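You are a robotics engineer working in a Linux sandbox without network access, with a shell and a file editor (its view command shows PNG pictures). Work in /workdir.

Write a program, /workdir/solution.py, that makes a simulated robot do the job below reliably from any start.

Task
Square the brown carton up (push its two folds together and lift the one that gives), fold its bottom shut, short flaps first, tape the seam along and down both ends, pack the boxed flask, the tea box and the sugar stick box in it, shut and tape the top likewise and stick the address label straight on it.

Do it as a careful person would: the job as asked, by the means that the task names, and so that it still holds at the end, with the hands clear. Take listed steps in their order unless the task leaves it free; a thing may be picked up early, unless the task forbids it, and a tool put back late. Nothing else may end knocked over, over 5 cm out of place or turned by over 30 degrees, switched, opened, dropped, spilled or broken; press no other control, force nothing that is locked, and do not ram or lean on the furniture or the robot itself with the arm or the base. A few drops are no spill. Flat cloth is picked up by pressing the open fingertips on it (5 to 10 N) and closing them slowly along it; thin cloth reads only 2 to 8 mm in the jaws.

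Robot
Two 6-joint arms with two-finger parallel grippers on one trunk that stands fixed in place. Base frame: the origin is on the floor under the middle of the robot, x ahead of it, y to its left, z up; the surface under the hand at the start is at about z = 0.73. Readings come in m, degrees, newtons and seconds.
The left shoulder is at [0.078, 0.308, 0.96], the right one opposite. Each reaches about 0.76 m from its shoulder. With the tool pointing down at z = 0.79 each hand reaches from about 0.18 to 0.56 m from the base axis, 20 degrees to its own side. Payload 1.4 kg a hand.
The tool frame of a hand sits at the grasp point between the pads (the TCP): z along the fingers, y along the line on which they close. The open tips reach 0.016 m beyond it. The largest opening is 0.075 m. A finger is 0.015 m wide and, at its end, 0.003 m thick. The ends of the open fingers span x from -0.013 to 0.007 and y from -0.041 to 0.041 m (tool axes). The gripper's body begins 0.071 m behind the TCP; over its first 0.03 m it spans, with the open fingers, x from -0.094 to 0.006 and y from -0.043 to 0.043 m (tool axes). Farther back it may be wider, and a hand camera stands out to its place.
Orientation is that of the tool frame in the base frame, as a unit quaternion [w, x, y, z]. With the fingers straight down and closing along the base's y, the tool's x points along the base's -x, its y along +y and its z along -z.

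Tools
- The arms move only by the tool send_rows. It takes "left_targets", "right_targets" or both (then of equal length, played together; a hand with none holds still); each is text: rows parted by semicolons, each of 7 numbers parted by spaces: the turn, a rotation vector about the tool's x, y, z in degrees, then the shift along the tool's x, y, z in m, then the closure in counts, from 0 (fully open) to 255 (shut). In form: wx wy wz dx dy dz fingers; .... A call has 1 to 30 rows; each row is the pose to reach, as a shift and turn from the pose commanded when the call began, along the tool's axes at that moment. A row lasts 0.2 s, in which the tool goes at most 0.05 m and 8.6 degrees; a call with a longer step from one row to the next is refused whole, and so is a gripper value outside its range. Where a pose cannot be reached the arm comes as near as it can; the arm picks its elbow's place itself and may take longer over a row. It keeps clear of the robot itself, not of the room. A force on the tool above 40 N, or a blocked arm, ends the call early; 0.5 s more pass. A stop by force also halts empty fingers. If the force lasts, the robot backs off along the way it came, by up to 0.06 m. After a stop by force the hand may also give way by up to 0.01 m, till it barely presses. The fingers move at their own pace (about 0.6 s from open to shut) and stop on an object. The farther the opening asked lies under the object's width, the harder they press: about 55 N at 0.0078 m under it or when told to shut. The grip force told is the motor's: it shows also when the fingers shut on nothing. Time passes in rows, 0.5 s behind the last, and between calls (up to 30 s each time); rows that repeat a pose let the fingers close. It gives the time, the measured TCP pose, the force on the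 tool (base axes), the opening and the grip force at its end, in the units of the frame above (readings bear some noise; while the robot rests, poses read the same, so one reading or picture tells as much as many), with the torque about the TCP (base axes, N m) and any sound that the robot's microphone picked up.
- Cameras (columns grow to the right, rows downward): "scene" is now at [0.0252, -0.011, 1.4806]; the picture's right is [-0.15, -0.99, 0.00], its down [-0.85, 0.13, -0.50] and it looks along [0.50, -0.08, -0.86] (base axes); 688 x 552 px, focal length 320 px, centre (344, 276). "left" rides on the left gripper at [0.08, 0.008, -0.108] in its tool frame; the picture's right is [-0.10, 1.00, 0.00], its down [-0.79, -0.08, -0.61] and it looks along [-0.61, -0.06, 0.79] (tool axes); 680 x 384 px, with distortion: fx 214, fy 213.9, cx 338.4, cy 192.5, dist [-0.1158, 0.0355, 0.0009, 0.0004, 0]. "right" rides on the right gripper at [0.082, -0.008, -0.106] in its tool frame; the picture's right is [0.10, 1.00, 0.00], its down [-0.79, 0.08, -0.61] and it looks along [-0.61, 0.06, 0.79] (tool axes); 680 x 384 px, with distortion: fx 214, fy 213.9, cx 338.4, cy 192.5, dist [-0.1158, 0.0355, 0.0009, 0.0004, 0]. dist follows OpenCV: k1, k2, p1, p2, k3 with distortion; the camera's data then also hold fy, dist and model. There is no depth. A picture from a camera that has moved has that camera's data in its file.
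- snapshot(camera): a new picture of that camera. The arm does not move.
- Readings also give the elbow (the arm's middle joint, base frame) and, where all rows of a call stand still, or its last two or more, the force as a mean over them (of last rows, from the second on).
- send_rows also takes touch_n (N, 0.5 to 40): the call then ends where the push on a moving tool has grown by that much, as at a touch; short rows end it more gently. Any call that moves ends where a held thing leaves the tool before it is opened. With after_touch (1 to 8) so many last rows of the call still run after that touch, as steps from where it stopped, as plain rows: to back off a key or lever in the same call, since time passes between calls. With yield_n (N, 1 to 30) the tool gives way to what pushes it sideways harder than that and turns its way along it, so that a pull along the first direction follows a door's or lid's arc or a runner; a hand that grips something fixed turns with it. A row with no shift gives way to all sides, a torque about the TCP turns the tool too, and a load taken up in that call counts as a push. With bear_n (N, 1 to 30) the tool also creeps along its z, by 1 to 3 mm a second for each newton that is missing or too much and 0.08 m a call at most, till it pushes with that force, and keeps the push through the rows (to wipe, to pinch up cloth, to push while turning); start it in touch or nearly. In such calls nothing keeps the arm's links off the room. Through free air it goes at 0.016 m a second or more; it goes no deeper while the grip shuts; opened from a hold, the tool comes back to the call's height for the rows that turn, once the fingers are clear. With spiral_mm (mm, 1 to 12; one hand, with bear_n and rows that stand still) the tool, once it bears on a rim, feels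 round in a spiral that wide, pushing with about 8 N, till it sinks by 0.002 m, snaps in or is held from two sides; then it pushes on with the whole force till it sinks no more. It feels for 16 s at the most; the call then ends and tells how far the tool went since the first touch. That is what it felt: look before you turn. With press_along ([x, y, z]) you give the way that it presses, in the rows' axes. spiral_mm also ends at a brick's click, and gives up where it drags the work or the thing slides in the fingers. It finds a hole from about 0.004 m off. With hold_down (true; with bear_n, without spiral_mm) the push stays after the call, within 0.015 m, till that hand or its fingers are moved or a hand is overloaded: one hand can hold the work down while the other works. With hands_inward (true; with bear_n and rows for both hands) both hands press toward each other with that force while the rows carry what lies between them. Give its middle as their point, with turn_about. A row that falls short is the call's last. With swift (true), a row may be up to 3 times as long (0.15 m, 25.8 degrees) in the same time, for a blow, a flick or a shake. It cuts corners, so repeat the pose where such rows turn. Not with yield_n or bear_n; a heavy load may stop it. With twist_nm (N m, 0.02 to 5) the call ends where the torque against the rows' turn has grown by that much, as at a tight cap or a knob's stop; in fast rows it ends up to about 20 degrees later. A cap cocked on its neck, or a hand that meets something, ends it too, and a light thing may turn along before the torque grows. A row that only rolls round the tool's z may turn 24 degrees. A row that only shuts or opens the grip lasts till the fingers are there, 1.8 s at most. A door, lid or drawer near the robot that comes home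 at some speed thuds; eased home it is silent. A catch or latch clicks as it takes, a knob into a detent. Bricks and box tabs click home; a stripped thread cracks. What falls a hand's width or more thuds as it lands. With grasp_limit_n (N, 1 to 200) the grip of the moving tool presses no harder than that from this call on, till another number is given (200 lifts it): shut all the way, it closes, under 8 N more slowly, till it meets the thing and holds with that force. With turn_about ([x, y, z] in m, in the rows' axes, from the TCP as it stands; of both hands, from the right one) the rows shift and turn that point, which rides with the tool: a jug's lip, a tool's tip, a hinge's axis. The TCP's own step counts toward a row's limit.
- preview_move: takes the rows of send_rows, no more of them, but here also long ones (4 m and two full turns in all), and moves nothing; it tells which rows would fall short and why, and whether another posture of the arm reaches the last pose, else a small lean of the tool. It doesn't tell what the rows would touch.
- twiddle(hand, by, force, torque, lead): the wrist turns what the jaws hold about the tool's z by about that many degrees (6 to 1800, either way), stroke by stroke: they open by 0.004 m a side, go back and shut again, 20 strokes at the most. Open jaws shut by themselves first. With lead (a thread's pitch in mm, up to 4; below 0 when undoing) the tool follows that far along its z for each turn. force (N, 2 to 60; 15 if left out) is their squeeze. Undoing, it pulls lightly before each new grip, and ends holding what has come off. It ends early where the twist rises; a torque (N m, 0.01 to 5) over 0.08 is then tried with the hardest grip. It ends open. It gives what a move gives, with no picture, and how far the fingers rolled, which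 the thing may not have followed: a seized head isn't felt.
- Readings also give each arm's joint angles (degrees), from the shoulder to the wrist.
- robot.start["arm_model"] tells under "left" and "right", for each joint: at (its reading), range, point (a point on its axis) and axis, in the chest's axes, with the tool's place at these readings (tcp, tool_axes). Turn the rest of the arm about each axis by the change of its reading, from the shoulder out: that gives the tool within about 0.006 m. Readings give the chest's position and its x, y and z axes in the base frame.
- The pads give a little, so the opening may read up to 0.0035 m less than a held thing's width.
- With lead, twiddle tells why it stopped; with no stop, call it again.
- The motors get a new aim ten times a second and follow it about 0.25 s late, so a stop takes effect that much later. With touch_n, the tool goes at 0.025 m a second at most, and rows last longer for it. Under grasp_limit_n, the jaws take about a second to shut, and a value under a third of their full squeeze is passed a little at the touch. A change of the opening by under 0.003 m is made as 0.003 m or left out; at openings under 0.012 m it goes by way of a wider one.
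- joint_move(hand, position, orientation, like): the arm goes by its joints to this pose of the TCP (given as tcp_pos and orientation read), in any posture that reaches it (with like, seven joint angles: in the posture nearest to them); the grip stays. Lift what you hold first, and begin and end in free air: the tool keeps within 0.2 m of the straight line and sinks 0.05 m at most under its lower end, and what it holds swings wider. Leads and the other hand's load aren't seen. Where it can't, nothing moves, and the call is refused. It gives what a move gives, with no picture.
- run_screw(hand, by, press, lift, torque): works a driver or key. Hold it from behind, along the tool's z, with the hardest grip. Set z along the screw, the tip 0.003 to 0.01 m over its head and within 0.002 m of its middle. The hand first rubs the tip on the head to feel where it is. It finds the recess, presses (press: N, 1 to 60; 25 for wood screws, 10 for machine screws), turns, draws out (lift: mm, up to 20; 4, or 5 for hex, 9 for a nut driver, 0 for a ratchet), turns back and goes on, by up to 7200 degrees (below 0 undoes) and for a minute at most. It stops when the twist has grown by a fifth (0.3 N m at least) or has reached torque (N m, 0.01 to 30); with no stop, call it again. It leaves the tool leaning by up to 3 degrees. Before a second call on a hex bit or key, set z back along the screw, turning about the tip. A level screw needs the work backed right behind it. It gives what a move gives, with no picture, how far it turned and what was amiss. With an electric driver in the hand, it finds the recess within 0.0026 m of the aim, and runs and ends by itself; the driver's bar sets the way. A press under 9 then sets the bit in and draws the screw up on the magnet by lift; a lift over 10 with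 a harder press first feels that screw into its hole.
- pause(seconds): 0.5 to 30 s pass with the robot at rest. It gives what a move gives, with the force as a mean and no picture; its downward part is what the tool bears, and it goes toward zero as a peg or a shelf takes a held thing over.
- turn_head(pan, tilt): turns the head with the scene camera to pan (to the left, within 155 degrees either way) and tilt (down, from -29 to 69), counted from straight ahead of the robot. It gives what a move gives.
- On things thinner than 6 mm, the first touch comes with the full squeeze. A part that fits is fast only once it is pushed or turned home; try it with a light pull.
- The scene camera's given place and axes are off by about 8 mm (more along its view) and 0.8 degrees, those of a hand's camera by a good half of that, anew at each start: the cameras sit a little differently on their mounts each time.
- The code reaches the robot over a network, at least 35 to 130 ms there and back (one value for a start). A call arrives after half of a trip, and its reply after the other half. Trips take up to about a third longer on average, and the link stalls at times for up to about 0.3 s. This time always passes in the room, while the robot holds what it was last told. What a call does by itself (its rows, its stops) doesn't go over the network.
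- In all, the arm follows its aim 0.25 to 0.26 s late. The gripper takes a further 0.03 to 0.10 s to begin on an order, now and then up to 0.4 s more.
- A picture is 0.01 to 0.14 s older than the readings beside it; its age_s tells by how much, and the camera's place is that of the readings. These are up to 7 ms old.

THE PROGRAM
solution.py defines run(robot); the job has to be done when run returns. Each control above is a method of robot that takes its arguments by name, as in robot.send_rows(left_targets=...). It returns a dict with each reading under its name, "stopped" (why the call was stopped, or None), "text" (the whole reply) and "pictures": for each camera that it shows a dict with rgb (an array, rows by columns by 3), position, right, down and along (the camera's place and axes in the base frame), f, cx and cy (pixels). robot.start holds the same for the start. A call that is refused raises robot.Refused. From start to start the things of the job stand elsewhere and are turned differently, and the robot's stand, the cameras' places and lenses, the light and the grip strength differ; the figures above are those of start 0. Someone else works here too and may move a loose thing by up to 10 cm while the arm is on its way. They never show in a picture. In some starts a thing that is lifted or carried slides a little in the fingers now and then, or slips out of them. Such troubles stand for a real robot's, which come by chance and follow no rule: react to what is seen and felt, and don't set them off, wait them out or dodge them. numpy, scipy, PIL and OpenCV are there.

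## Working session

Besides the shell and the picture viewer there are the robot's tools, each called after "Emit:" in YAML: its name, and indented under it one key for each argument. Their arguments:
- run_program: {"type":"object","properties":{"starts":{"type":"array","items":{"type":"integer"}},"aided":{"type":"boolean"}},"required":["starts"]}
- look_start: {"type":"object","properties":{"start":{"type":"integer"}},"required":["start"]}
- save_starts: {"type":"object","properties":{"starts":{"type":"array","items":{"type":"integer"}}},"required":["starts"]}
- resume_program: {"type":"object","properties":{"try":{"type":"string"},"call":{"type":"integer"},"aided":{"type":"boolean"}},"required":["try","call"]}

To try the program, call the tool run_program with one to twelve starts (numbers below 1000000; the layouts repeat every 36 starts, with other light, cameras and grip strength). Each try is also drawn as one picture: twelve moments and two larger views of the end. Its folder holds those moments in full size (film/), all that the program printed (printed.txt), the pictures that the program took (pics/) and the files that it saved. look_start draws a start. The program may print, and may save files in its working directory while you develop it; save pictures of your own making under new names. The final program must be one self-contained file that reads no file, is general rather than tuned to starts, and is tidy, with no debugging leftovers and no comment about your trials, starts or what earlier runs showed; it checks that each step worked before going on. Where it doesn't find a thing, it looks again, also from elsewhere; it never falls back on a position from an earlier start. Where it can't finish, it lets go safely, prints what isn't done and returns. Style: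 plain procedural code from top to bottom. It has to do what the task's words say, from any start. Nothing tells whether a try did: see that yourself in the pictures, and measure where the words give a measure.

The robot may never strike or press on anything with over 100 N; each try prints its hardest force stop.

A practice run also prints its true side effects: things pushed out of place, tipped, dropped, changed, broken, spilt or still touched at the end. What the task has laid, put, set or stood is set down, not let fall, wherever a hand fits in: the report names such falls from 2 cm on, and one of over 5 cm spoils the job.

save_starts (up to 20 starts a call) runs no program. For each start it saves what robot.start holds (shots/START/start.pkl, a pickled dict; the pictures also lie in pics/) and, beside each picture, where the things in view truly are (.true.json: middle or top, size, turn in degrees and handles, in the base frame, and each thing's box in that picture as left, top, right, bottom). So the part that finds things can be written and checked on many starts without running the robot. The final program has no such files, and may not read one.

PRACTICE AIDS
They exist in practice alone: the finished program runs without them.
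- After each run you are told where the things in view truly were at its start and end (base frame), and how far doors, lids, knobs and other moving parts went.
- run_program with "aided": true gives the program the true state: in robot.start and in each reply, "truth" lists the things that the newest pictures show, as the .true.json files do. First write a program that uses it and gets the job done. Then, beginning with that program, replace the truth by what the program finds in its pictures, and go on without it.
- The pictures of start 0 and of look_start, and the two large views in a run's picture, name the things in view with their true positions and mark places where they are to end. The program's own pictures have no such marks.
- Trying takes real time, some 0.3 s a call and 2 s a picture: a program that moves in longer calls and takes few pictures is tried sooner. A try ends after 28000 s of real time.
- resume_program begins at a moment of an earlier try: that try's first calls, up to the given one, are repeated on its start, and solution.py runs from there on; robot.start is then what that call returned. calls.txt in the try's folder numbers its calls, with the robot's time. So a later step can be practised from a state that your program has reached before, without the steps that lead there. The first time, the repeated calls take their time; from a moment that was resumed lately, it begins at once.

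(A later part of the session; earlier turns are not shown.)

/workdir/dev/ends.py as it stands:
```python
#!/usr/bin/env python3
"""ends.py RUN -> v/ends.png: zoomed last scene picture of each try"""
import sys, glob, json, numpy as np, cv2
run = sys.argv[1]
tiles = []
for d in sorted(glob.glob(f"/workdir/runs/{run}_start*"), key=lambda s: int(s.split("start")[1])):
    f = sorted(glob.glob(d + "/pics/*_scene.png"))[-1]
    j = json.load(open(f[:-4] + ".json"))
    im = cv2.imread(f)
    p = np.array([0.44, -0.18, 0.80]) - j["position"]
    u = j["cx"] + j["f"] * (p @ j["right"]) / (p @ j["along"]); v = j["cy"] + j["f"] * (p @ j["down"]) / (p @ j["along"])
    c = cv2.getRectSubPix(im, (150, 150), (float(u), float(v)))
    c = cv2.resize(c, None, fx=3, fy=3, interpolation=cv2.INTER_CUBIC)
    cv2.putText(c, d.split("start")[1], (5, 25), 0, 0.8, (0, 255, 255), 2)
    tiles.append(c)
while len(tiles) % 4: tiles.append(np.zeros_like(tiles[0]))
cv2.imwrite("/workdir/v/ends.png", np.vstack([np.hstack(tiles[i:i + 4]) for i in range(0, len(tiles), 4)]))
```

Emit:
run_program:
  starts: [175,176,177,178,179,180,181,182,183,184,185,186]

```text
start 175: the program ran to its end; ended at 879 s after 487 calls; force stops 0; side effects: none; picture: runs/137_start175/film.png
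truly, at the start (base frame, m): boxed flask middle [0.33, 0.092, 0.757], turned -86.0 degrees; brown carton inside top [0.411, -0.19, 0.818], turned -90.0 degrees; tea box middle [0.498, 0.159, 0.751], turned -161.0 degrees; sugar stick box middle [0.429, 0.009, 0.747], turned 86.0 degrees; address label middle [0.638, 0.005, 0.805], turned -93.0 degrees; brown carton back bottom flap middle [0.363, -0.36, 0.742], turned to 0.0 degrees (shut 90.0, open 0.0); brown carton front bottom flap middle [0.362, -0.19, 0.732], turned to 0.0 degrees (shut 90.0, open 0.0); brown carton left bottom flap middle [0.366, -0.155, 0.739], turned to 0.0 degrees (shut 90.0, open 0.0); brown carton back wall middle [0.456, -0.359, 0.742], turned to 178.0 degrees (shut 90.0, open 0.0); brown carton left wall middle [0.456, -0.154, 0.739], turned to 2.0 degrees (shut 90.0, open 0.0); brown carton back top flap middle [0.55, -0.359, 0.742], turned to 0.0 degrees (shut 90.0, open 0.0); brown carton front top flap middle [0.55, -0.189, 0.732], turned to 0.0 degrees (shut 90.0, open 0.0); brown carton left top flap middle [0.545, -0.154, 0.739], turned to 0.0 degrees (shut 90.0, open 0.0)
truly, at the end (base frame, m): brown carton middle [0.412, -0.303, 0.782], turned 158.0 degrees; sugar stick box middle [0.474, -0.292, 0.755], turned 160.0 degrees; address label middle [0.46, -0.177, 0.836], turned -111.0 degrees; brown carton front top flap middle [0.428, -0.263, 0.833], turned to 90.2 degrees (shut 90.0, open 0.0); red tape gun middle [0.519, -0.662, 0.759], turned 16.0 degrees; brown carton right top flap middle [0.368, -0.191, 0.829], turned to 90.0 degrees (shut 90.0, open 0.0)
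truly, parts that move: brown carton back bottom flap turns from 90 (shut) to 0 (open) degrees: 0 at the start, -8.1 to 90.3 on the way, 90 at the end; brown carton front bottom flap turns from 90 (shut) to 0 (open) degrees: 0 at the start, -1.1 to 90.3 on the way, 90 at the end; brown carton left bottom flap turns from 90 (shut) to 0 (open) degrees: 0 at the start, 0 to 128.2 on the way, 89.8 at the end; brown carton back wall turns from 90 (shut) to 0 (open) degrees: 178 at the start, 76.4 to 178 on the way, 92.3 at the end; brown carton left wall turns from 90 (shut) to 0 (open) degrees: 2 at the start, 2 to 103.6 on the way, 87.7 at the end; brown carton back top flap turns from 90 (shut) to 0 (open) degrees: 0 at the start, -1.1 to 90.3 on the way, 90.2 at the end; brown carton front top flap turns from 90 (shut) to 0 (open) degrees: 0 at the start, -2.8 to 90.3 on the way, 90.2 at the end; brown carton left top flap turns from 90 (shut) to 0 (open) degrees: 0 at the start, -3.8 to 115.3 on the way, 90 at the end
Trying to stand it bottom up: the right arm finds no free way.
The carton is packed, taped and labelled.

start 176: the program ran to its end; ended at 950 s after 509 calls; force stops 0; side effects: none; picture: runs/137_start176/film.png
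truly, at the start (base frame, m): brown carton middle [0.488, -0.265, 0.732], turned -90.0 degrees; boxed flask middle [0.385, 0.025, 0.757], turned 85.0 degrees; brown carton inside top [0.443, -0.265, 0.818], turned -90.0 degrees; tea box middle [0.492, 0.088, 0.751], turned -139.0 degrees; sugar stick box middle [0.509, -0.048, 0.747], turned -119.0 degrees; address label middle [0.613, 0.01, 0.805], turned -90.0 degrees; brown carton left bottom flap middle [0.398, -0.23, 0.739], turned to 0.0 degrees (shut 90.0, open 0.0); brown carton front bottom flap middle [0.394, -0.265, 0.732], turned to 0.0 degrees (shut 90.0, open 0.0); brown carton left wall middle [0.488, -0.23, 0.739], turned to 2.0 degrees (shut 90.0, open 0.0); brown carton back bottom flap middle [0.394, -0.435, 0.742], turned to 0.0 degrees (shut 90.0, open 0.0); brown carton left top flap middle [0.578, -0.23, 0.739], turned to 0.0 degrees (shut 90.0, open 0.0); brown carton front top flap middle [0.582, -0.265, 0.732], turned to 0.0 degrees (shut 90.0, open 0.0); brown carton back wall middle [0.488, -0.435, 0.742], turned to 178.0 degrees (shut 90.0, open 0.0); brown carton back top flap middle [0.582, -0.435, 0.742], turned to 0.0 degrees (shut 90.0, open 0.0)
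truly, at the end (base frame, m): brown carton middle [0.43, -0.326, 0.782], turned 156.0 degrees; boxed flask middle [0.506, -0.202, 0.764], turned 156.0 degrees; sugar stick box middle [0.495, -0.319, 0.755], turned 156.0 degrees; address label middle [0.48, -0.21, 0.835], turned -117.0 degrees; brown carton front top flap middle [0.448, -0.287, 0.833], turned to 90.2 degrees (shut 90.0, open 0.0); brown carton right top flap middle [0.392, -0.213, 0.829], turned to 89.9 degrees (shut 90.0, open 0.0)
truly, parts that move: brown carton left bottom flap turns from 90 (shut) to 0 (open) degrees: 0 at the start, 0 to 122.4 on the way, 89.7 at the end; brown carton front bottom flap turns from 90 (shut) to 0 (open) degrees: 0 at the start, -0.6 to 90.3 on the way, 90 at the end; brown carton left wall turns from 90 (shut) to 0 (open) degrees: 2 at the start, 2 to 135 on the way, 88.3 at the end; brown carton back bottom flap turns from 90 (shut) to 0 (open) degrees: 0 at the start, -8.5 to 90.3 on the way, 90 at the end; brown carton left top flap turns from 90 (shut) to 0 (open) degrees: 0 at the start, -3.5 to 112.9 on the way, 89.9 at the end; brown carton front top flap turns from 90 (shut) to 0 (open) degrees: 0 at the start, -3 to 90.3 on the way, 90.2 at the end; brown carton back wall turns from 90 (shut) to 0 (open) degrees: 178 at the start, 45 to 178 on the way, 91.7 at the end; brown carton back top flap turns from 90 (shut) to 0 (open) degrees: 0 at the start, -1.1 to 90.3 on the way, 90.2 at the end
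Trying to shut and tape the bottom: stopped in row 4 (right hand): the held thing left the tool; the commanded pose is now the measured one.
The carton is packed, taped and labelled.

start 177: the program ran to its end; ended at 939 s after 522 calls; force stops 0; side effects: none; picture: runs/137_start177/film.png
truly, at the start (base frame, m): boxed flask middle [0.376, 0.158, 0.757], turned 92.0 degrees; brown carton inside top [0.484, -0.236, 0.818], turned -116.0 degrees; tea box middle [0.467, 0.101, 0.751], turned 78.0 degrees; sugar stick box middle [0.455, -0.036, 0.747], turned 178.0 degrees; address label middle [0.606, 0.037, 0.805], turned -124.0 degrees; brown carton back bottom flap middle [0.364, -0.366, 0.742], turned to 0.0 degrees (shut 90.0, open 0.0); brown carton right bottom flap middle [0.352, -0.399, 0.735], turned to -0.0 degrees (shut 90.0, open 0.0); brown carton front bottom flap middle [0.44, -0.214, 0.732], turned to 0.0 degrees (shut 90.0, open 0.0); brown carton left bottom flap middle [0.459, -0.184, 0.739], turned to 0.0 degrees (shut 90.0, open 0.0); brown carton back wall middle [0.449, -0.408, 0.742], turned to 178.0 degrees (shut 90.0, open 0.0); brown carton left wall middle [0.539, -0.224, 0.739], turned to 2.0 degrees (shut 90.0, open 0.0); brown carton back top flap middle [0.533, -0.449, 0.742], turned to 0.0 degrees (shut 90.0, open 0.0); brown carton front top flap middle [0.608, -0.297, 0.732], turned to 0.0 degrees (shut 90.0, open 0.0); brown carton left top flap middle [0.62, -0.263, 0.739], turned to 0.0 degrees (shut 90.0, open 0.0); label feeder middle [0.628, 0.022, 0.767], turned -124.0 degrees; red tape gun middle [0.533, -0.632, 0.759], turned 23.0 degrees
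truly, at the end (base frame, m): brown carton middle [0.453, -0.208, 0.782], turned 153.0 degrees; brown carton inside top [0.493, -0.131, 0.738], turned 153.0 degrees; sugar stick box middle [0.516, -0.201, 0.755], turned 156.0 degrees; address label middle [0.505, -0.086, 0.835], turned -116.0 degrees; red tape gun middle [0.535, -0.631, 0.759], turned 23.0 degrees
truly, parts that move: brown carton back bottom flap turns from 90 (shut) to 0 (open) degrees: 0 at the start, -7.3 to 90.3 on the way, 90 at the end; brown carton right bottom flap turns from 90 (shut) to 0 (open) degrees: -0 at the start, -0.1 to 125 on the way, 89.7 at the end; brown carton front bottom flap turns from 90 (shut) to 0 (open) degrees: 0 at the start, -3.1 to 90.3 on the way, 90 at the end; brown carton left bottom flap turns from 90 (shut) to 0 (open) degrees: 0 at the start, 0 to 120.6 on the way, 89.7 at the end; brown carton back wall turns from 90 (shut) to 0 (open) degrees: 178 at the start, 75.7 to 178 on the way, 92.3 at the end; brown carton left wall turns from 90 (shut) to 0 (open) degrees: 2 at the start, 2 to 104.3 on the way, 87.7 at the end; brown carton back top flap turns from 90 (shut) to 0 (open) degrees: 0 at the start, -1 to 90.3 on the way, 90.2 at the end; brown carton front top flap turns from 90 (shut) to 0 (open) degrees: 0 at the start, -3.1 to 90.3 on the way, 90.2 at the end
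The carton is packed, taped and labelled.

start 178: the program ran to its end; ended at 929 s after 511 calls; force stops 0; side effects: none; picture: runs/137_start178/film.png
truly, at the start (base frame, m): brown carton middle [0.431, -0.13, 0.732], turned -77.0 degrees; boxed flask middle [0.324, 0.112, 0.757], turned -89.0 degrees; brown carton inside top [0.387, -0.14, 0.818], turned -77.0 degrees; tea box middle [0.4, 0.264, 0.751], turned 8.0 degrees; sugar stick box middle [0.473, 0.141, 0.747], turned 59.0 degrees; address label middle [0.61, 0.165, 0.805], turned -109.0 degrees; brown carton front bottom flap middle [0.339, -0.151, 0.732], turned to 0.0 degrees (shut 90.0, open 0.0); brown carton left bottom flap middle [0.335, -0.116, 0.739], turned to 0.0 degrees (shut 90.0, open 0.0); brown carton left wall middle [0.423, -0.096, 0.739], turned to 2.0 degrees (shut 90.0, open 0.0); brown carton back bottom flap middle [0.377, -0.316, 0.742], turned to 0.0 degrees (shut 90.0, open 0.0); brown carton back wall middle [0.468, -0.296, 0.742], turned to 178.0 degrees (shut 90.0, open 0.0); brown carton left top flap middle [0.511, -0.076, 0.739], turned to 0.0 degrees (shut 90.0, open 0.0); brown carton front top flap middle [0.522, -0.11, 0.732], turned to 0.0 degrees (shut 90.0, open 0.0); brown carton back top flap middle [0.56, -0.275, 0.742], turned to 0.0 degrees (shut 90.0, open 0.0); leaflet middle [0.762, -0.162, 0.863], turned -104.0 degrees
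truly, at the end (base frame, m): brown carton middle [0.421, -0.23, 0.782], turned 149.0 degrees; brown carton inside top [0.467, -0.156, 0.738], turned 149.0 degrees; sugar stick box middle [0.485, -0.239, 0.755], turned 149.0 degrees; address label middle [0.493, -0.121, 0.835], turned -122.0 degrees
truly, parts that move: brown carton front bottom flap turns from 90 (shut) to 0 (open) degrees: 0 at the start, -1.5 to 90.3 on the way, 90 at the end; brown carton left bottom flap turns from 90 (shut) to 0 (open) degrees: 0 at the start, 0 to 122.7 on the way, 89.8 at the end; brown carton left wall turns from 90 (shut) to 0 (open) degrees: 2 at the start, 2 to 135 on the way, 88.8 at the end; brown carton back bottom flap turns from 90 (shut) to 0 (open) degrees: 0 at the start, -7.1 to 90.3 on the way, 90 at the end; brown carton back wall turns from 90 (shut) to 0 (open) degrees: 178 at the start, 45 to 178 on the way, 91.2 at the end; brown carton left top flap turns from 90 (shut) to 0 (open) degrees: 0 at the start, -4 to 115.1 on the way, 90 at the end; brown carton front top flap turns from 90 (shut) to 0 (open) degrees: 0 at the start, -2.5 to 90.3 on the way, 90.2 at the end; brown carton back top flap turns from 90 (shut) to 0 (open) degrees: 0 at the start, -1.1 to 90.3 on the way, 90.2 at the end
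The carton is packed, taped and labelled.

start 179: the program ran to its end; ended at 932 s after 501 calls; force stops 0; side effects: none; picture: runs/137_start179/film.png
truly, at the start (base frame, m): boxed flask middle [0.349, 0.121, 0.757], turned 89.0 degrees; brown carton inside top [0.523, -0.202, 0.818], turned -118.0 degrees; tea box middle [0.559, 0.186, 0.751], turned -91.0 degrees; sugar stick box middle [0.504, 0.013, 0.747], turned -12.0 degrees; address label middle [0.645, 0.08, 0.805], turned -90.0 degrees; brown carton back bottom flap middle [0.4, -0.329, 0.742], turned to 0.0 degrees (shut 90.0, open 0.0); brown carton right bottom flap middle [0.387, -0.362, 0.735], turned to -0.0 degrees (shut 90.0, open 0.0); brown carton front bottom flap middle [0.48, -0.179, 0.732], turned to 0.0 degrees (shut 90.0, open 0.0); brown carton left bottom flap middle [0.5, -0.15, 0.739], turned to 0.0 degrees (shut 90.0, open 0.0); brown carton back wall middle [0.483, -0.373, 0.742], turned to 178.0 degrees (shut 90.0, open 0.0); brown carton left wall middle [0.579, -0.192, 0.739], turned to 2.0 degrees (shut 90.0, open 0.0); brown carton back top flap middle [0.566, -0.417, 0.742], turned to 0.0 degrees (shut 90.0, open 0.0); brown carton left top flap middle [0.659, -0.234, 0.739], turned to 0.0 degrees (shut 90.0, open 0.0)
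truly, at the end (base frame, m): brown carton middle [0.421, -0.225, 0.782], turned 160.0 degrees; brown carton inside top [0.451, -0.144, 0.738], turned 160.0 degrees; sugar stick box middle [0.479, -0.216, 0.755], turned -18.0 degrees; address label middle [0.463, -0.103, 0.835], turned -111.0 degrees
truly, parts that move: brown carton back bottom flap turns from 90 (shut) to 0 (open) degrees: 0 at the start, -9.8 to 90.3 on the way, 90 at the end; brown carton right bottom flap turns from 90 (shut) to 0 (open) degrees: -0 at the start, -0.2 to 128.9 on the way, 89.7 at the end; brown carton front bottom flap turns from 90 (shut) to 0 (open) degrees: 0 at the start, -1.3 to 90.3 on the way, 90 at the end; brown carton left bottom flap turns from 90 (shut) to 0 (open) degrees: 0 at the start, 0 to 120.8 on the way, 89.7 at the end; brown carton back wall turns from 90 (shut) to 0 (open) degrees: 178 at the start, 45 to 178 on the way, 92.3 at the end; brown carton left wall turns from 90 (shut) to 0 (open) degrees: 2 at the start, 2 to 135 on the way, 87.7 at the end; brown carton back top flap turns from 90 (shut) to 0 (open) degrees: 0 at the start, -1.1 to 90.3 on the way, 90.2 at the end; brown carton left top flap turns from 90 (shut) to 0 (open) degrees: 0 at the start, -3.5 to 114.1 on the way, 90 at the end
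The carton is packed, taped and labelled.

start 180: the program ran to its end; ended at 927 s after 522 calls; force stops 0; side effects: none; picture: runs/137_start180/film.png
truly, at the start (base frame, m): boxed flask middle [0.328, 0.045, 0.757], turned -90.0 degrees; brown carton inside top [0.408, -0.221, 0.818], turned -90.0 degrees; tea box middle [0.43, 0.172, 0.751], turned 1.0 degrees; sugar stick box middle [0.448, -0.028, 0.747], turned 0.0 degrees; address label middle [0.563, 0.06, 0.805], turned -90.0 degrees; brown carton front bottom flap middle [0.359, -0.221, 0.732], turned to 0.0 degrees (shut 90.0, open 0.0); brown carton back bottom flap middle [0.361, -0.391, 0.742], turned to 0.0 degrees (shut 90.0, open 0.0); brown carton left bottom flap middle [0.363, -0.186, 0.739], turned to 0.0 degrees (shut 90.0, open 0.0); brown carton back wall middle [0.454, -0.391, 0.742], turned to 178.0 degrees (shut 90.0, open 0.0); brown carton left wall middle [0.453, -0.186, 0.739], turned to 2.0 degrees (shut 90.0, open 0.0); brown carton front top flap middle [0.547, -0.22, 0.732], turned to 0.0 degrees (shut 90.0, open 0.0); brown carton left top flap middle [0.543, -0.185, 0.739], turned to 0.0 degrees (shut 90.0, open 0.0); brown carton back top flap middle [0.548, -0.39, 0.742], turned to 0.0 degrees (shut 90.0, open 0.0); red tape gun middle [0.492, -0.651, 0.759], turned 10.0 degrees
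truly, at the end (base frame, m): brown carton middle [0.426, -0.282, 0.782], turned 160.0 degrees; sugar stick box middle [0.491, -0.27, 0.755], turned -17.0 degrees; address label middle [0.468, -0.161, 0.835], turned -110.0 degrees; red tape gun middle [0.495, -0.647, 0.759], turned 11.0 degrees; brown carton front top flap middle [0.44, -0.241, 0.833], turned to 90.2 degrees (shut 90.0, open 0.0)
truly, parts that move: brown carton front bottom flap turns from 90 (shut) to 0 (open) degrees: 0 at the start, -1.2 to 90.3 on the way, 90 at the end; brown carton back bottom flap turns from 90 (shut) to 0 (open) degrees: 0 at the start, -8.5 to 90.3 on the way, 90 at the end; brown carton left bottom flap turns from 90 (shut) to 0 (open) degrees: 0 at the start, -0.1 to 125.4 on the way, 89.7 at the end; brown carton back wall turns from 90 (shut) to 0 (open) degrees: 178 at the start, 77.1 to 178 on the way, 91 at the end; brown carton left wall turns from 90 (shut) to 0 (open) degrees: 2 at the start, 2 to 102.9 on the way, 89 at the end; brown carton front top flap turns from 90 (shut) to 0 (open) degrees: 0 at the start, -3.5 to 90.3 on the way, 90.2 at the end; brown carton left top flap turns from 90 (shut) to 0 (open) degrees: 0 at the start, -2.4 to 115.3 on the way, 90 at the end; brown carton back top flap turns from 90 (shut) to 0 (open) degrees: 0 at the start, -1.7 to 90.3 on the way, 90.2 at the end
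Trying to pack the sugar: stopped in row 6 (left hand): the held thing left the tool; the commanded pose is now the measured one.
The carton is packed, taped and labelled.

start 181: the program ran to its end; ended at 978 s after 520 calls; force stops 0; side effects: none; picture: runs/137_start181/film.png
truly, at the start (base frame, m): boxed flask middle [0.322, 0.136, 0.757], turned -105.0 degrees; brown carton inside top [0.478, -0.108, 0.818], turned -110.0 degrees; tea box middle [0.488, 0.178, 0.751], turned 106.0 degrees; sugar stick box middle [0.444, 0.075, 0.747], turned 2.0 degrees; address label middle [0.582, 0.186, 0.805], turned -95.0 degrees; brown carton front bottom flap middle [0.432, -0.091, 0.732], turned to 0.0 degrees (shut 90.0, open 0.0); brown carton left bottom flap middle [0.448, -0.06, 0.739], turned to 0.0 degrees (shut 90.0, open 0.0); brown carton back bottom flap middle [0.374, -0.251, 0.742], turned to 0.0 degrees (shut 90.0, open 0.0); brown carton right bottom flap middle [0.366, -0.286, 0.735], turned to -0.0 degrees (shut 90.0, open 0.0); brown carton left wall middle [0.532, -0.09, 0.739], turned to 2.0 degrees (shut 90.0, open 0.0); brown carton back wall middle [0.462, -0.283, 0.742], turned to 178.0 degrees (shut 90.0, open 0.0); brown carton left top flap middle [0.617, -0.121, 0.739], turned to 0.0 degrees (shut 90.0, open 0.0); brown carton back top flap middle [0.551, -0.315, 0.742], turned to 0.0 degrees (shut 90.0, open 0.0)
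truly, at the end (base frame, m): brown carton middle [0.431, -0.231, 0.782], turned 154.0 degrees; brown carton inside top [0.469, -0.153, 0.738], turned 154.0 degrees; sugar stick box middle [0.492, -0.232, 0.755], turned -27.0 degrees; address label middle [0.487, -0.111, 0.835], turned -116.0 degrees
truly, parts that move: brown carton front bottom flap turns from 90 (shut) to 0 (open) degrees: 0 at the start, -4.3 to 90.3 on the way, 90 at the end; brown carton left bottom flap turns from 90 (shut) to 0 (open) degrees: 0 at the start, 0 to 121 on the way, 89.8 at the end; brown carton back bottom flap turns from 90 (shut) to 0 (open) degrees: 0 at the start, -7.1 to 90.3 on the way, 90 at the end; brown carton right bottom flap turns from 90 (shut) to 0 (open) degrees: -0 at the start, -1 to 135.8 on the way, 89.7 at the end; brown carton left wall turns from 90 (shut) to 0 (open) degrees: 2 at the start, 2 to 105.7 on the way, 87.7 at the end; brown carton back wall turns from 90 (shut) to 0 (open) degrees: 178 at the start, 74.3 to 178 on the way, 92.3 at the end; brown carton left top flap turns from 90 (shut) to 0 (open) degrees: 0 at the start, -4.8 to 115.3 on the way, 90 at the end; brown carton back top flap turns from 90 (shut) to 0 (open) degrees: 0 at the start, -1.2 to 90.3 on the way, 90.2 at the end
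Trying to pack the flask: stopped in row 7 (left hand): the held thing left the tool; the commanded pose is now the measured one.
The carton is packed, taped and labelled.

start 182: the program ran to its end; ended at 1024 s after 542 calls; force stops 0; side effects: none; picture: runs/137_start182/film.png
truly, at the start (base frame, m): boxed flask middle [0.399, 0.099, 0.757], turned 90.0 degrees; brown carton inside top [0.493, -0.215, 0.818], turned -90.0 degrees; tea box middle [0.518, 0.171, 0.751], turned 33.0 degrees; sugar stick box middle [0.548, -0.028, 0.747], turned 0.0 degrees; address label middle [0.663, 0.06, 0.805], turned -90.0 degrees; brown carton left bottom flap middle [0.448, -0.18, 0.739], turned to 0.0 degrees (shut 90.0, open 0.0); brown carton front bottom flap middle [0.444, -0.215, 0.732], turned to 0.0 degrees (shut 90.0, open 0.0); brown carton left wall middle [0.538, -0.18, 0.739], turned to 2.0 degrees (shut 90.0, open 0.0); brown carton back bottom flap middle [0.444, -0.385, 0.742], turned to 0.0 degrees (shut 90.0, open 0.0); brown carton back wall middle [0.538, -0.385, 0.742], turned to 178.0 degrees (shut 90.0, open 0.0); brown carton left top flap middle [0.628, -0.18, 0.739], turned to 0.0 degrees (shut 90.0, open 0.0); brown carton back top flap middle [0.632, -0.385, 0.742], turned to 0.0 degrees (shut 90.0, open 0.0)
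truly, at the end (base frame, m): brown carton middle [0.44, -0.26, 0.782], turned 156.0 degrees; brown carton inside top [0.475, -0.181, 0.738], turned 156.0 degrees; sugar stick box middle [0.502, -0.258, 0.755], turned -21.0 degrees; address label middle [0.494, -0.141, 0.835], turned -115.0 degrees
truly, parts that move: brown carton left bottom flap turns from 90 (shut) to 0 (open) degrees: 0 at the start, -0.3 to 111.1 on the way, 89.8 at the end; brown carton front bottom flap turns from 90 (shut) to 0 (open) degrees: 0 at the start, -2.3 to 90.3 on the way, 90 at the end; brown carton left wall turns from 90 (shut) to 0 (open) degrees: 2 at the start, 2 to 104.8 on the way, 87.7 at the end; brown carton back bottom flap turns from 90 (shut) to 0 (open) degrees: 0 at the start, -4.3 to 90.3 on the way, 90 at the end; brown carton back wall turns from 90 (shut) to 0 (open) degrees: 178 at the start, 75.2 to 178 on the way, 92.3 at the end; brown carton left top flap turns from 90 (shut) to 0 (open) degrees: 0 at the start, -4.1 to 107.2 on the way, 90 at the end; brown carton back top flap turns from 90 (shut) to 0 (open) degrees: 0 at the start, -1.9 to 90.3 on the way, 90.2 at the end; brown carton front top flap turns from 90 (shut) to 0 (open) degrees: 0 at the start, -2 to 90.3 on the way, 90.2 at the end
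The carton is packed, taped and labelled.

start 183: the program ran to its end; ended at 911 s after 487 calls; force stops 0; side effects: none; picture: runs/137_start183/film.png
truly, at the start (base frame, m): brown carton middle [0.428, -0.198, 0.732], turned -96.0 degrees; boxed flask middle [0.322, 0.074, 0.757], turned -85.0 degrees; brown carton inside top [0.384, -0.193, 0.818], turned -96.0 degrees; tea box middle [0.37, 0.254, 0.751], turned 131.0 degrees; sugar stick box middle [0.48, 0.046, 0.747], turned 77.0 degrees; address label middle [0.587, 0.097, 0.805], turned -98.0 degrees; brown carton front bottom flap middle [0.335, -0.187, 0.732], turned to 0.0 degrees (shut 90.0, open 0.0); brown carton left bottom flap middle [0.342, -0.153, 0.739], turned to 0.0 degrees (shut 90.0, open 0.0); brown carton left wall middle [0.432, -0.163, 0.739], turned to 2.0 degrees (shut 90.0, open 0.0); brown carton back bottom flap middle [0.316, -0.356, 0.742], turned to 0.0 degrees (shut 90.0, open 0.0); brown carton back wall middle [0.409, -0.367, 0.742], turned to 178.0 degrees (shut 90.0, open 0.0); brown carton left top flap middle [0.521, -0.173, 0.739], turned to 0.0 degrees (shut 90.0, open 0.0); brown carton front top flap middle [0.521, -0.208, 0.732], turned to 0.0 degrees (shut 90.0, open 0.0); brown carton back top flap middle [0.503, -0.377, 0.742], turned to 0.0 degrees (shut 90.0, open 0.0)
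truly, at the end (base frame, m): brown carton middle [0.438, -0.246, 0.782], turned 147.0 degrees; brown carton inside top [0.486, -0.174, 0.738], turned 147.0 degrees; sugar stick box middle [0.499, -0.248, 0.755], turned 149.0 degrees; address label middle [0.51, -0.137, 0.835], turned -122.0 degrees; red tape gun middle [0.495, -0.596, 0.759], turned -1.0 degrees
truly, parts that move: brown carton front bottom flap turns from 90 (shut) to 0 (open) degrees: 0 at the start, -0.7 to 90.3 on the way, 90 at the end; brown carton left bottom flap turns from 90 (shut) to 0 (open) degrees: 0 at the start, 0 to 116.8 on the way, 89.8 at the end; brown carton left wall turns from 90 (shut) to 0 (open) degrees: 2 at the start, 2 to 103.4 on the way, 87.8 at the end; brown carton back bottom flap turns from 90 (shut) to 0 (open) degrees: 0 at the start, -8.2 to 90.3 on the way, 90 at the end; brown carton back wall turns from 90 (shut) to 0 (open) degrees: 178 at the start, 76.6 to 178 on the way, 92.2 at the end; brown carton left top flap turns from 90 (shut) to 0 (open) degrees: 0 at the start, -2.8 to 115 on the way, 89.9 at the end; brown carton front top flap turns from 90 (shut) to 0 (open) degrees: 0 at the start, -1 to 90.3 on the way, 90.2 at the end; brown carton back top flap turns from 90 (shut) to 0 (open) degrees: 0 at the start, -2.2 to 90.3 on the way, 90.2 at the end
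Trying to square the carton: stopped in row 7 (left hand): the held thing left the tool; the commanded pose is now the measured one.
The carton is packed, taped and labelled.

start 184: the program ran to its end; ended at 947 s after 523 calls; force stops 0; side effects: none; picture: runs/137_start184/film.png
truly, at the start (base frame, m): boxed flask middle [0.274, 0.046, 0.757], turned -90.0 degrees; brown carton inside top [0.403, -0.241, 0.818], turned -108.0 degrees; tea box middle [0.39, 0.109, 0.751], turned 17.0 degrees; sugar stick box middle [0.439, -0.071, 0.747], turned -12.0 degrees; address label middle [0.536, 0.096, 0.805], turned -121.0 degrees; brown carton left bottom flap middle [0.371, -0.193, 0.739], turned to 0.0 degrees (shut 90.0, open 0.0); brown carton front bottom flap middle [0.356, -0.226, 0.732], turned to 0.0 degrees (shut 90.0, open 0.0); brown carton back bottom flap middle [0.302, -0.387, 0.742], turned to 0.0 degrees (shut 90.0, open 0.0); brown carton left wall middle [0.456, -0.222, 0.739], turned to 2.0 degrees (shut 90.0, open 0.0); brown carton right bottom flap middle [0.295, -0.421, 0.735], turned to -0.0 degrees (shut 90.0, open 0.0); brown carton back wall middle [0.391, -0.416, 0.742], turned to 178.0 degrees (shut 90.0, open 0.0); brown carton left top flap middle [0.541, -0.25, 0.739], turned to 0.0 degrees (shut 90.0, open 0.0); brown carton back top flap middle [0.48, -0.446, 0.742], turned to 0.0 degrees (shut 90.0, open 0.0)
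truly, at the end (base frame, m): brown carton middle [0.433, -0.236, 0.782], turned 160.0 degrees; brown carton inside top [0.462, -0.155, 0.738], turned 160.0 degrees; sugar stick box middle [0.496, -0.225, 0.755], turned -14.0 degrees; address label middle [0.472, -0.114, 0.835], turned -111.0 degrees
truly, parts that move: brown carton left bottom flap turns from 90 (shut) to 0 (open) degrees: 0 at the start, 0 to 127.7 on the way, 89.8 at the end; brown carton front bottom flap turns from 90 (shut) to 0 (open) degrees: 0 at the start, -2 to 90.3 on the way, 90 at the end; brown carton back bottom flap turns from 90 (shut) to 0 (open) degrees: 0 at the start, -8.4 to 90.3 on the way, 90 at the end; brown carton left wall turns from 90 (shut) to 0 (open) degrees: 2 at the start, 2 to 102 on the way, 87.7 at the end; brown carton right bottom flap turns from 90 (shut) to 0 (open) degrees: -0 at the start, -0 to 118 on the way, 89.7 at the end; brown carton back wall turns from 90 (shut) to 0 (open) degrees: 178 at the start, 78 to 178 on the way, 92.3 at the end; brown carton left top flap turns from 90 (shut) to 0 (open) degrees: 0 at the start, -3.1 to 108.3 on the way, 90 at the end; brown carton back top flap turns from 90 (shut) to 0 (open) degrees: 0 at the start, -1.8 to 90.3 on the way, 90.2 at the end
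The carton is packed, taped and labelled.

start 185: the program ran to its end; ended at 972 s after 526 calls; force stops 0; side effects: sugar stick box was let fall 3 cm into its place; picture: runs/137_start185/film.png
truly, at the start (base frame, m): brown carton middle [0.471, -0.166, 0.732], turned -96.0 degrees; boxed flask middle [0.371, 0.077, 0.757], turned -84.0 degrees; brown carton inside top [0.427, -0.161, 0.818], turned -96.0 degrees; tea box middle [0.565, 0.171, 0.751], turned -99.0 degrees; sugar stick box middle [0.512, 0.023, 0.747], turned -8.0 degrees; address label middle [0.649, 0.028, 0.805], turned -103.0 degrees; brown carton front bottom flap middle [0.378, -0.156, 0.732], turned to 0.0 degrees (shut 90.0, open 0.0); brown carton left bottom flap middle [0.386, -0.121, 0.739], turned to 0.0 degrees (shut 90.0, open 0.0); brown carton back bottom flap middle [0.361, -0.325, 0.742], turned to 0.0 degrees (shut 90.0, open 0.0); brown carton left wall middle [0.475, -0.131, 0.739], turned to 2.0 degrees (shut 90.0, open 0.0); brown carton back wall middle [0.454, -0.335, 0.742], turned to 178.0 degrees (shut 90.0, open 0.0); brown carton left top flap middle [0.564, -0.14, 0.739], turned to 0.0 degrees (shut 90.0, open 0.0); brown carton back top flap middle [0.547, -0.344, 0.742], turned to 0.0 degrees (shut 90.0, open 0.0)
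truly, at the end (base frame, m): brown carton middle [0.416, -0.244, 0.782], turned 153.0 degrees; brown carton inside top [0.455, -0.166, 0.738], turned 153.0 degrees; sugar stick box middle [0.466, -0.233, 0.755], turned -29.0 degrees; address label middle [0.477, -0.125, 0.835], turned -119.0 degrees
truly, parts that move: brown carton front bottom flap turns from 90 (shut) to 0 (open) degrees: 0 at the start, -3 to 90.3 on the way, 90 at the end; brown carton left bottom flap turns from 90 (shut) to 0 (open) degrees: 0 at the start, -0.4 to 146.2 on the way, 89.8 at the end; brown carton back bottom flap turns from 90 (shut) to 0 (open) degrees: 0 at the start, -7.6 to 90.3 on the way, 90 at the end; brown carton left wall turns from 90 (shut) to 0 (open) degrees: 2 at the start, 2 to 109.7 on the way, 87.7 at the end; brown carton back wall turns from 90 (shut) to 0 (open) degrees: 178 at the start, 70.3 to 178 on the way, 92.3 at the end; brown carton left top flap turns from 90 (shut) to 0 (open) degrees: 0 at the start, -5.6 to 115 on the way, 90 at the end; brown carton back top flap turns from 90 (shut) to 0 (open) degrees: 0 at the start, -1.7 to 90.3 on the way, 90.2 at the end; brown carton front top flap turns from 90 (shut) to 0 (open) degrees: 0 at the start, -2.7 to 90.3 on the way, 90.2 at the end
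The carton is packed, taped and labelled.

start 186: the program ran to its end; ended at 1039 s after 555 calls; force stops 0; side effects: sugar stick box was let fall 2 cm into its place; picture: runs/137_start186/film.png
truly, at the start (base frame, m): brown carton middle [0.516, -0.155, 0.732], turned -93.0 degrees; boxed flask middle [0.447, 0.199, 0.757], turned -94.0 degrees; brown carton inside top [0.472, -0.153, 0.818], turned -93.0 degrees; tea box middle [0.618, 0.25, 0.751], turned -66.0 degrees; sugar stick box middle [0.577, 0.067, 0.747], turned -2.0 degrees; address label middle [0.692, 0.1, 0.805], turned -84.0 degrees; brown carton front bottom flap middle [0.422, -0.15, 0.732], turned to 0.0 degrees (shut 90.0, open 0.0); brown carton left bottom flap middle [0.428, -0.116, 0.739], turned to 0.0 degrees (shut 90.0, open 0.0); brown carton back bottom flap middle [0.414, -0.32, 0.742], turned to 0.0 degrees (shut 90.0, open 0.0); brown carton left wall middle [0.518, -0.12, 0.739], turned to 2.0 degrees (shut 90.0, open 0.0); brown carton back wall middle [0.507, -0.325, 0.742], turned to 178.0 degrees (shut 90.0, open 0.0); brown carton front top flap middle [0.61, -0.16, 0.732], turned to 0.0 degrees (shut 90.0, open 0.0); brown carton left top flap middle [0.608, -0.125, 0.739], turned to 0.0 degrees (shut 90.0, open 0.0); brown carton back top flap middle [0.601, -0.33, 0.742], turned to 0.0 degrees (shut 90.0, open 0.0)
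truly, at the end (base frame, m): brown carton middle [0.423, -0.225, 0.782], turned 154.0 degrees; brown carton inside top [0.461, -0.147, 0.738], turned 154.0 degrees; sugar stick box middle [0.477, -0.217, 0.755], turned -32.0 degrees; address label middle [0.482, -0.104, 0.835], turned -117.0 degrees
truly, parts that move: brown carton front bottom flap turns from 90 (shut) to 0 (open) degrees: 0 at the start, -5.8 to 90.3 on the way, 90 at the end; brown carton left bottom flap turns from 90 (shut) to 0 (open) degrees: 0 at the start, 0 to 111.1 on the way, 89.8 at the end; brown carton back bottom flap turns from 90 (shut) to 0 (open) degrees: 0 at the start, -7.7 to 90.3 on the way, 90 at the end; brown carton left wall turns from 90 (shut) to 0 (open) degrees: 2 at the start, 2 to 105.6 on the way, 87.7 at the end; brown carton back wall turns from 90 (shut) to 0 (open) degrees: 178 at the start, 74.4 to 178 on the way, 92.3 at the end; brown carton front top flap turns from 90 (shut) to 0 (open) degrees: 0 at the start, -3.5 to 90.3 on the way, 90.2 at the end; brown carton left top flap turns from 90 (shut) to 0 (open) degrees: 0 at the start, -6.7 to 115.2 on the way, 90 at the end; brown carton back top flap turns from 90 (shut) to 0 (open) degrees: 0 at the start, -2 to 90.3 on the way, 90.2 at the end
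Trying to shut and tape the bottom: the tape has a gap.
The carton is packed, taped and labelled.
```

```bash
cd /workdir
rm -f v/ends.png v/tapes.png; python3 dev/ends.py 137; python3 dev/tapes.py 137 >/dev/null; python3 dev/gunback.py 137; python3 - <<'E'
import cv2
for n,s in (("ends",0.7),("tapes",0.8)):
    im=cv2.imread(f"/workdir/v/{n}.png"); cv2.imwrite(f"/workdir/v/{n}.png",cv2.resize(im,None,fx=s,fy=s,interpolation=cv2.INTER_AREA))
E
```

```text
175 gun off by 5 mm, 1 deg
176 gun off by 4 mm, -0 deg
177 gun off by 3 mm, 0 deg
178 gun off by 3 mm, 1 deg
179 gun off by 0 mm, -0 deg
180 gun off by 5 mm, 1 deg
181 gun off by 5 mm, -0 deg
182 gun off by 4 mm, 1 deg
183 gun off by 4 mm, 0 deg
184 gun off by 8 mm, 0 deg
185 gun off by 8 mm, 1 deg
186 gun off by 30 mm, 1 deg
```

View /workdir/v/ends.png

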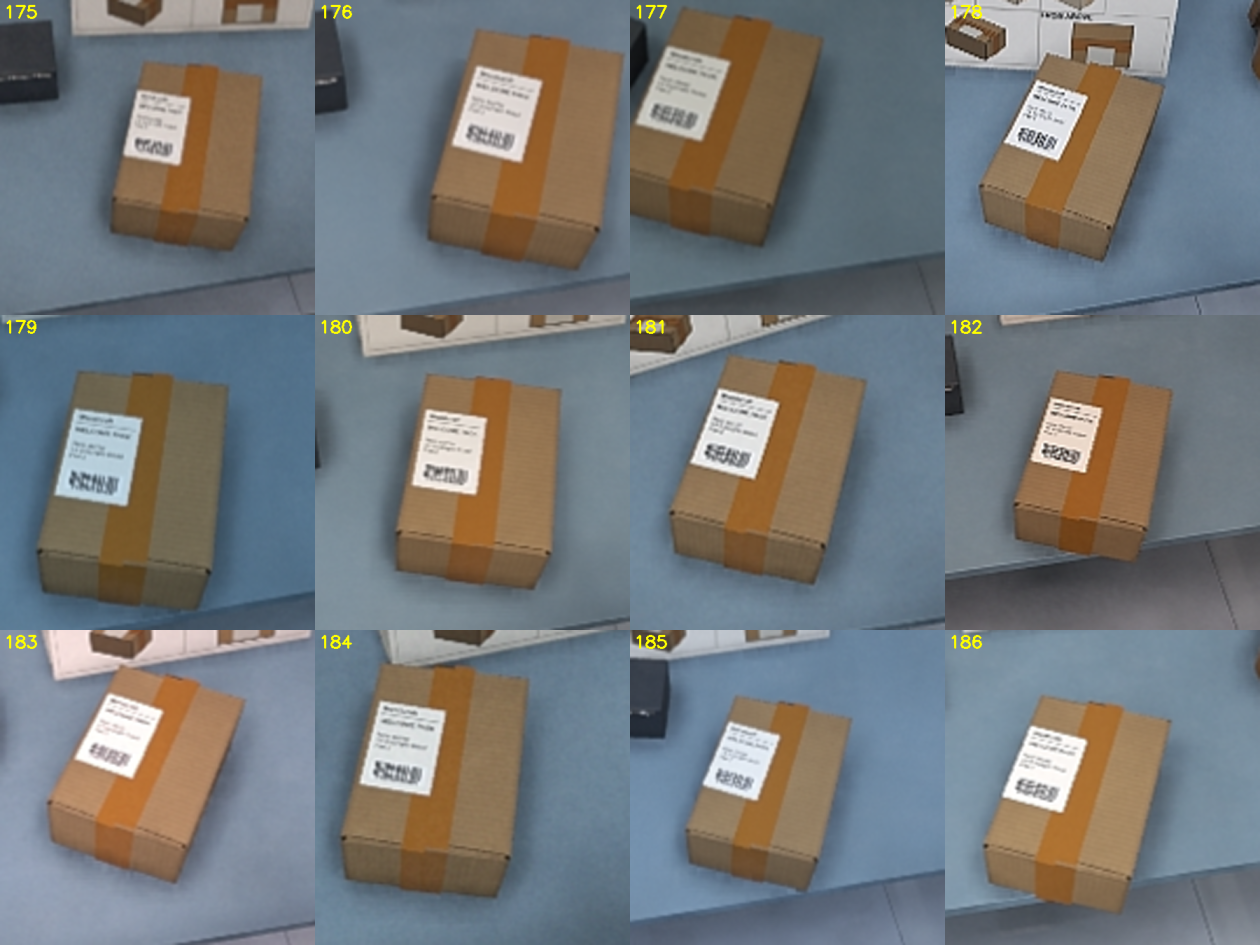

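View /workdir/v/tapes.png

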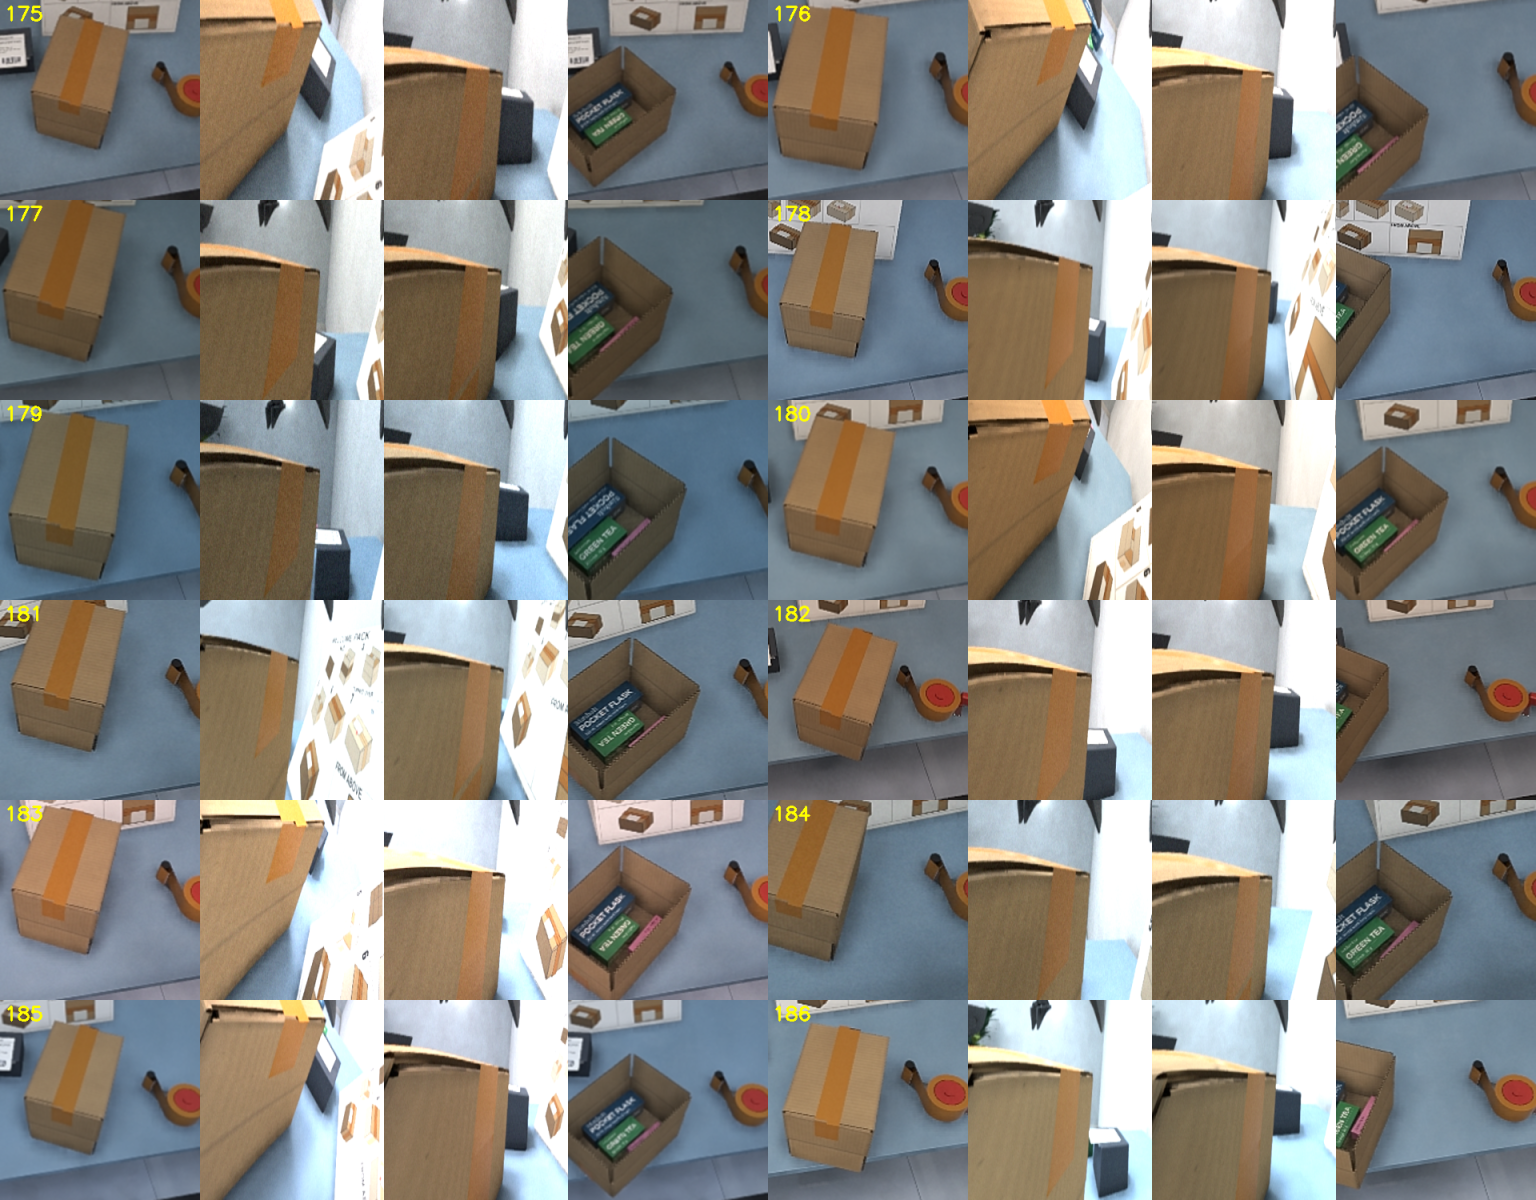

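```bash
cd /workdir; cmp solution.py solution_run136.py.bak && echo same
```

```text
same
```

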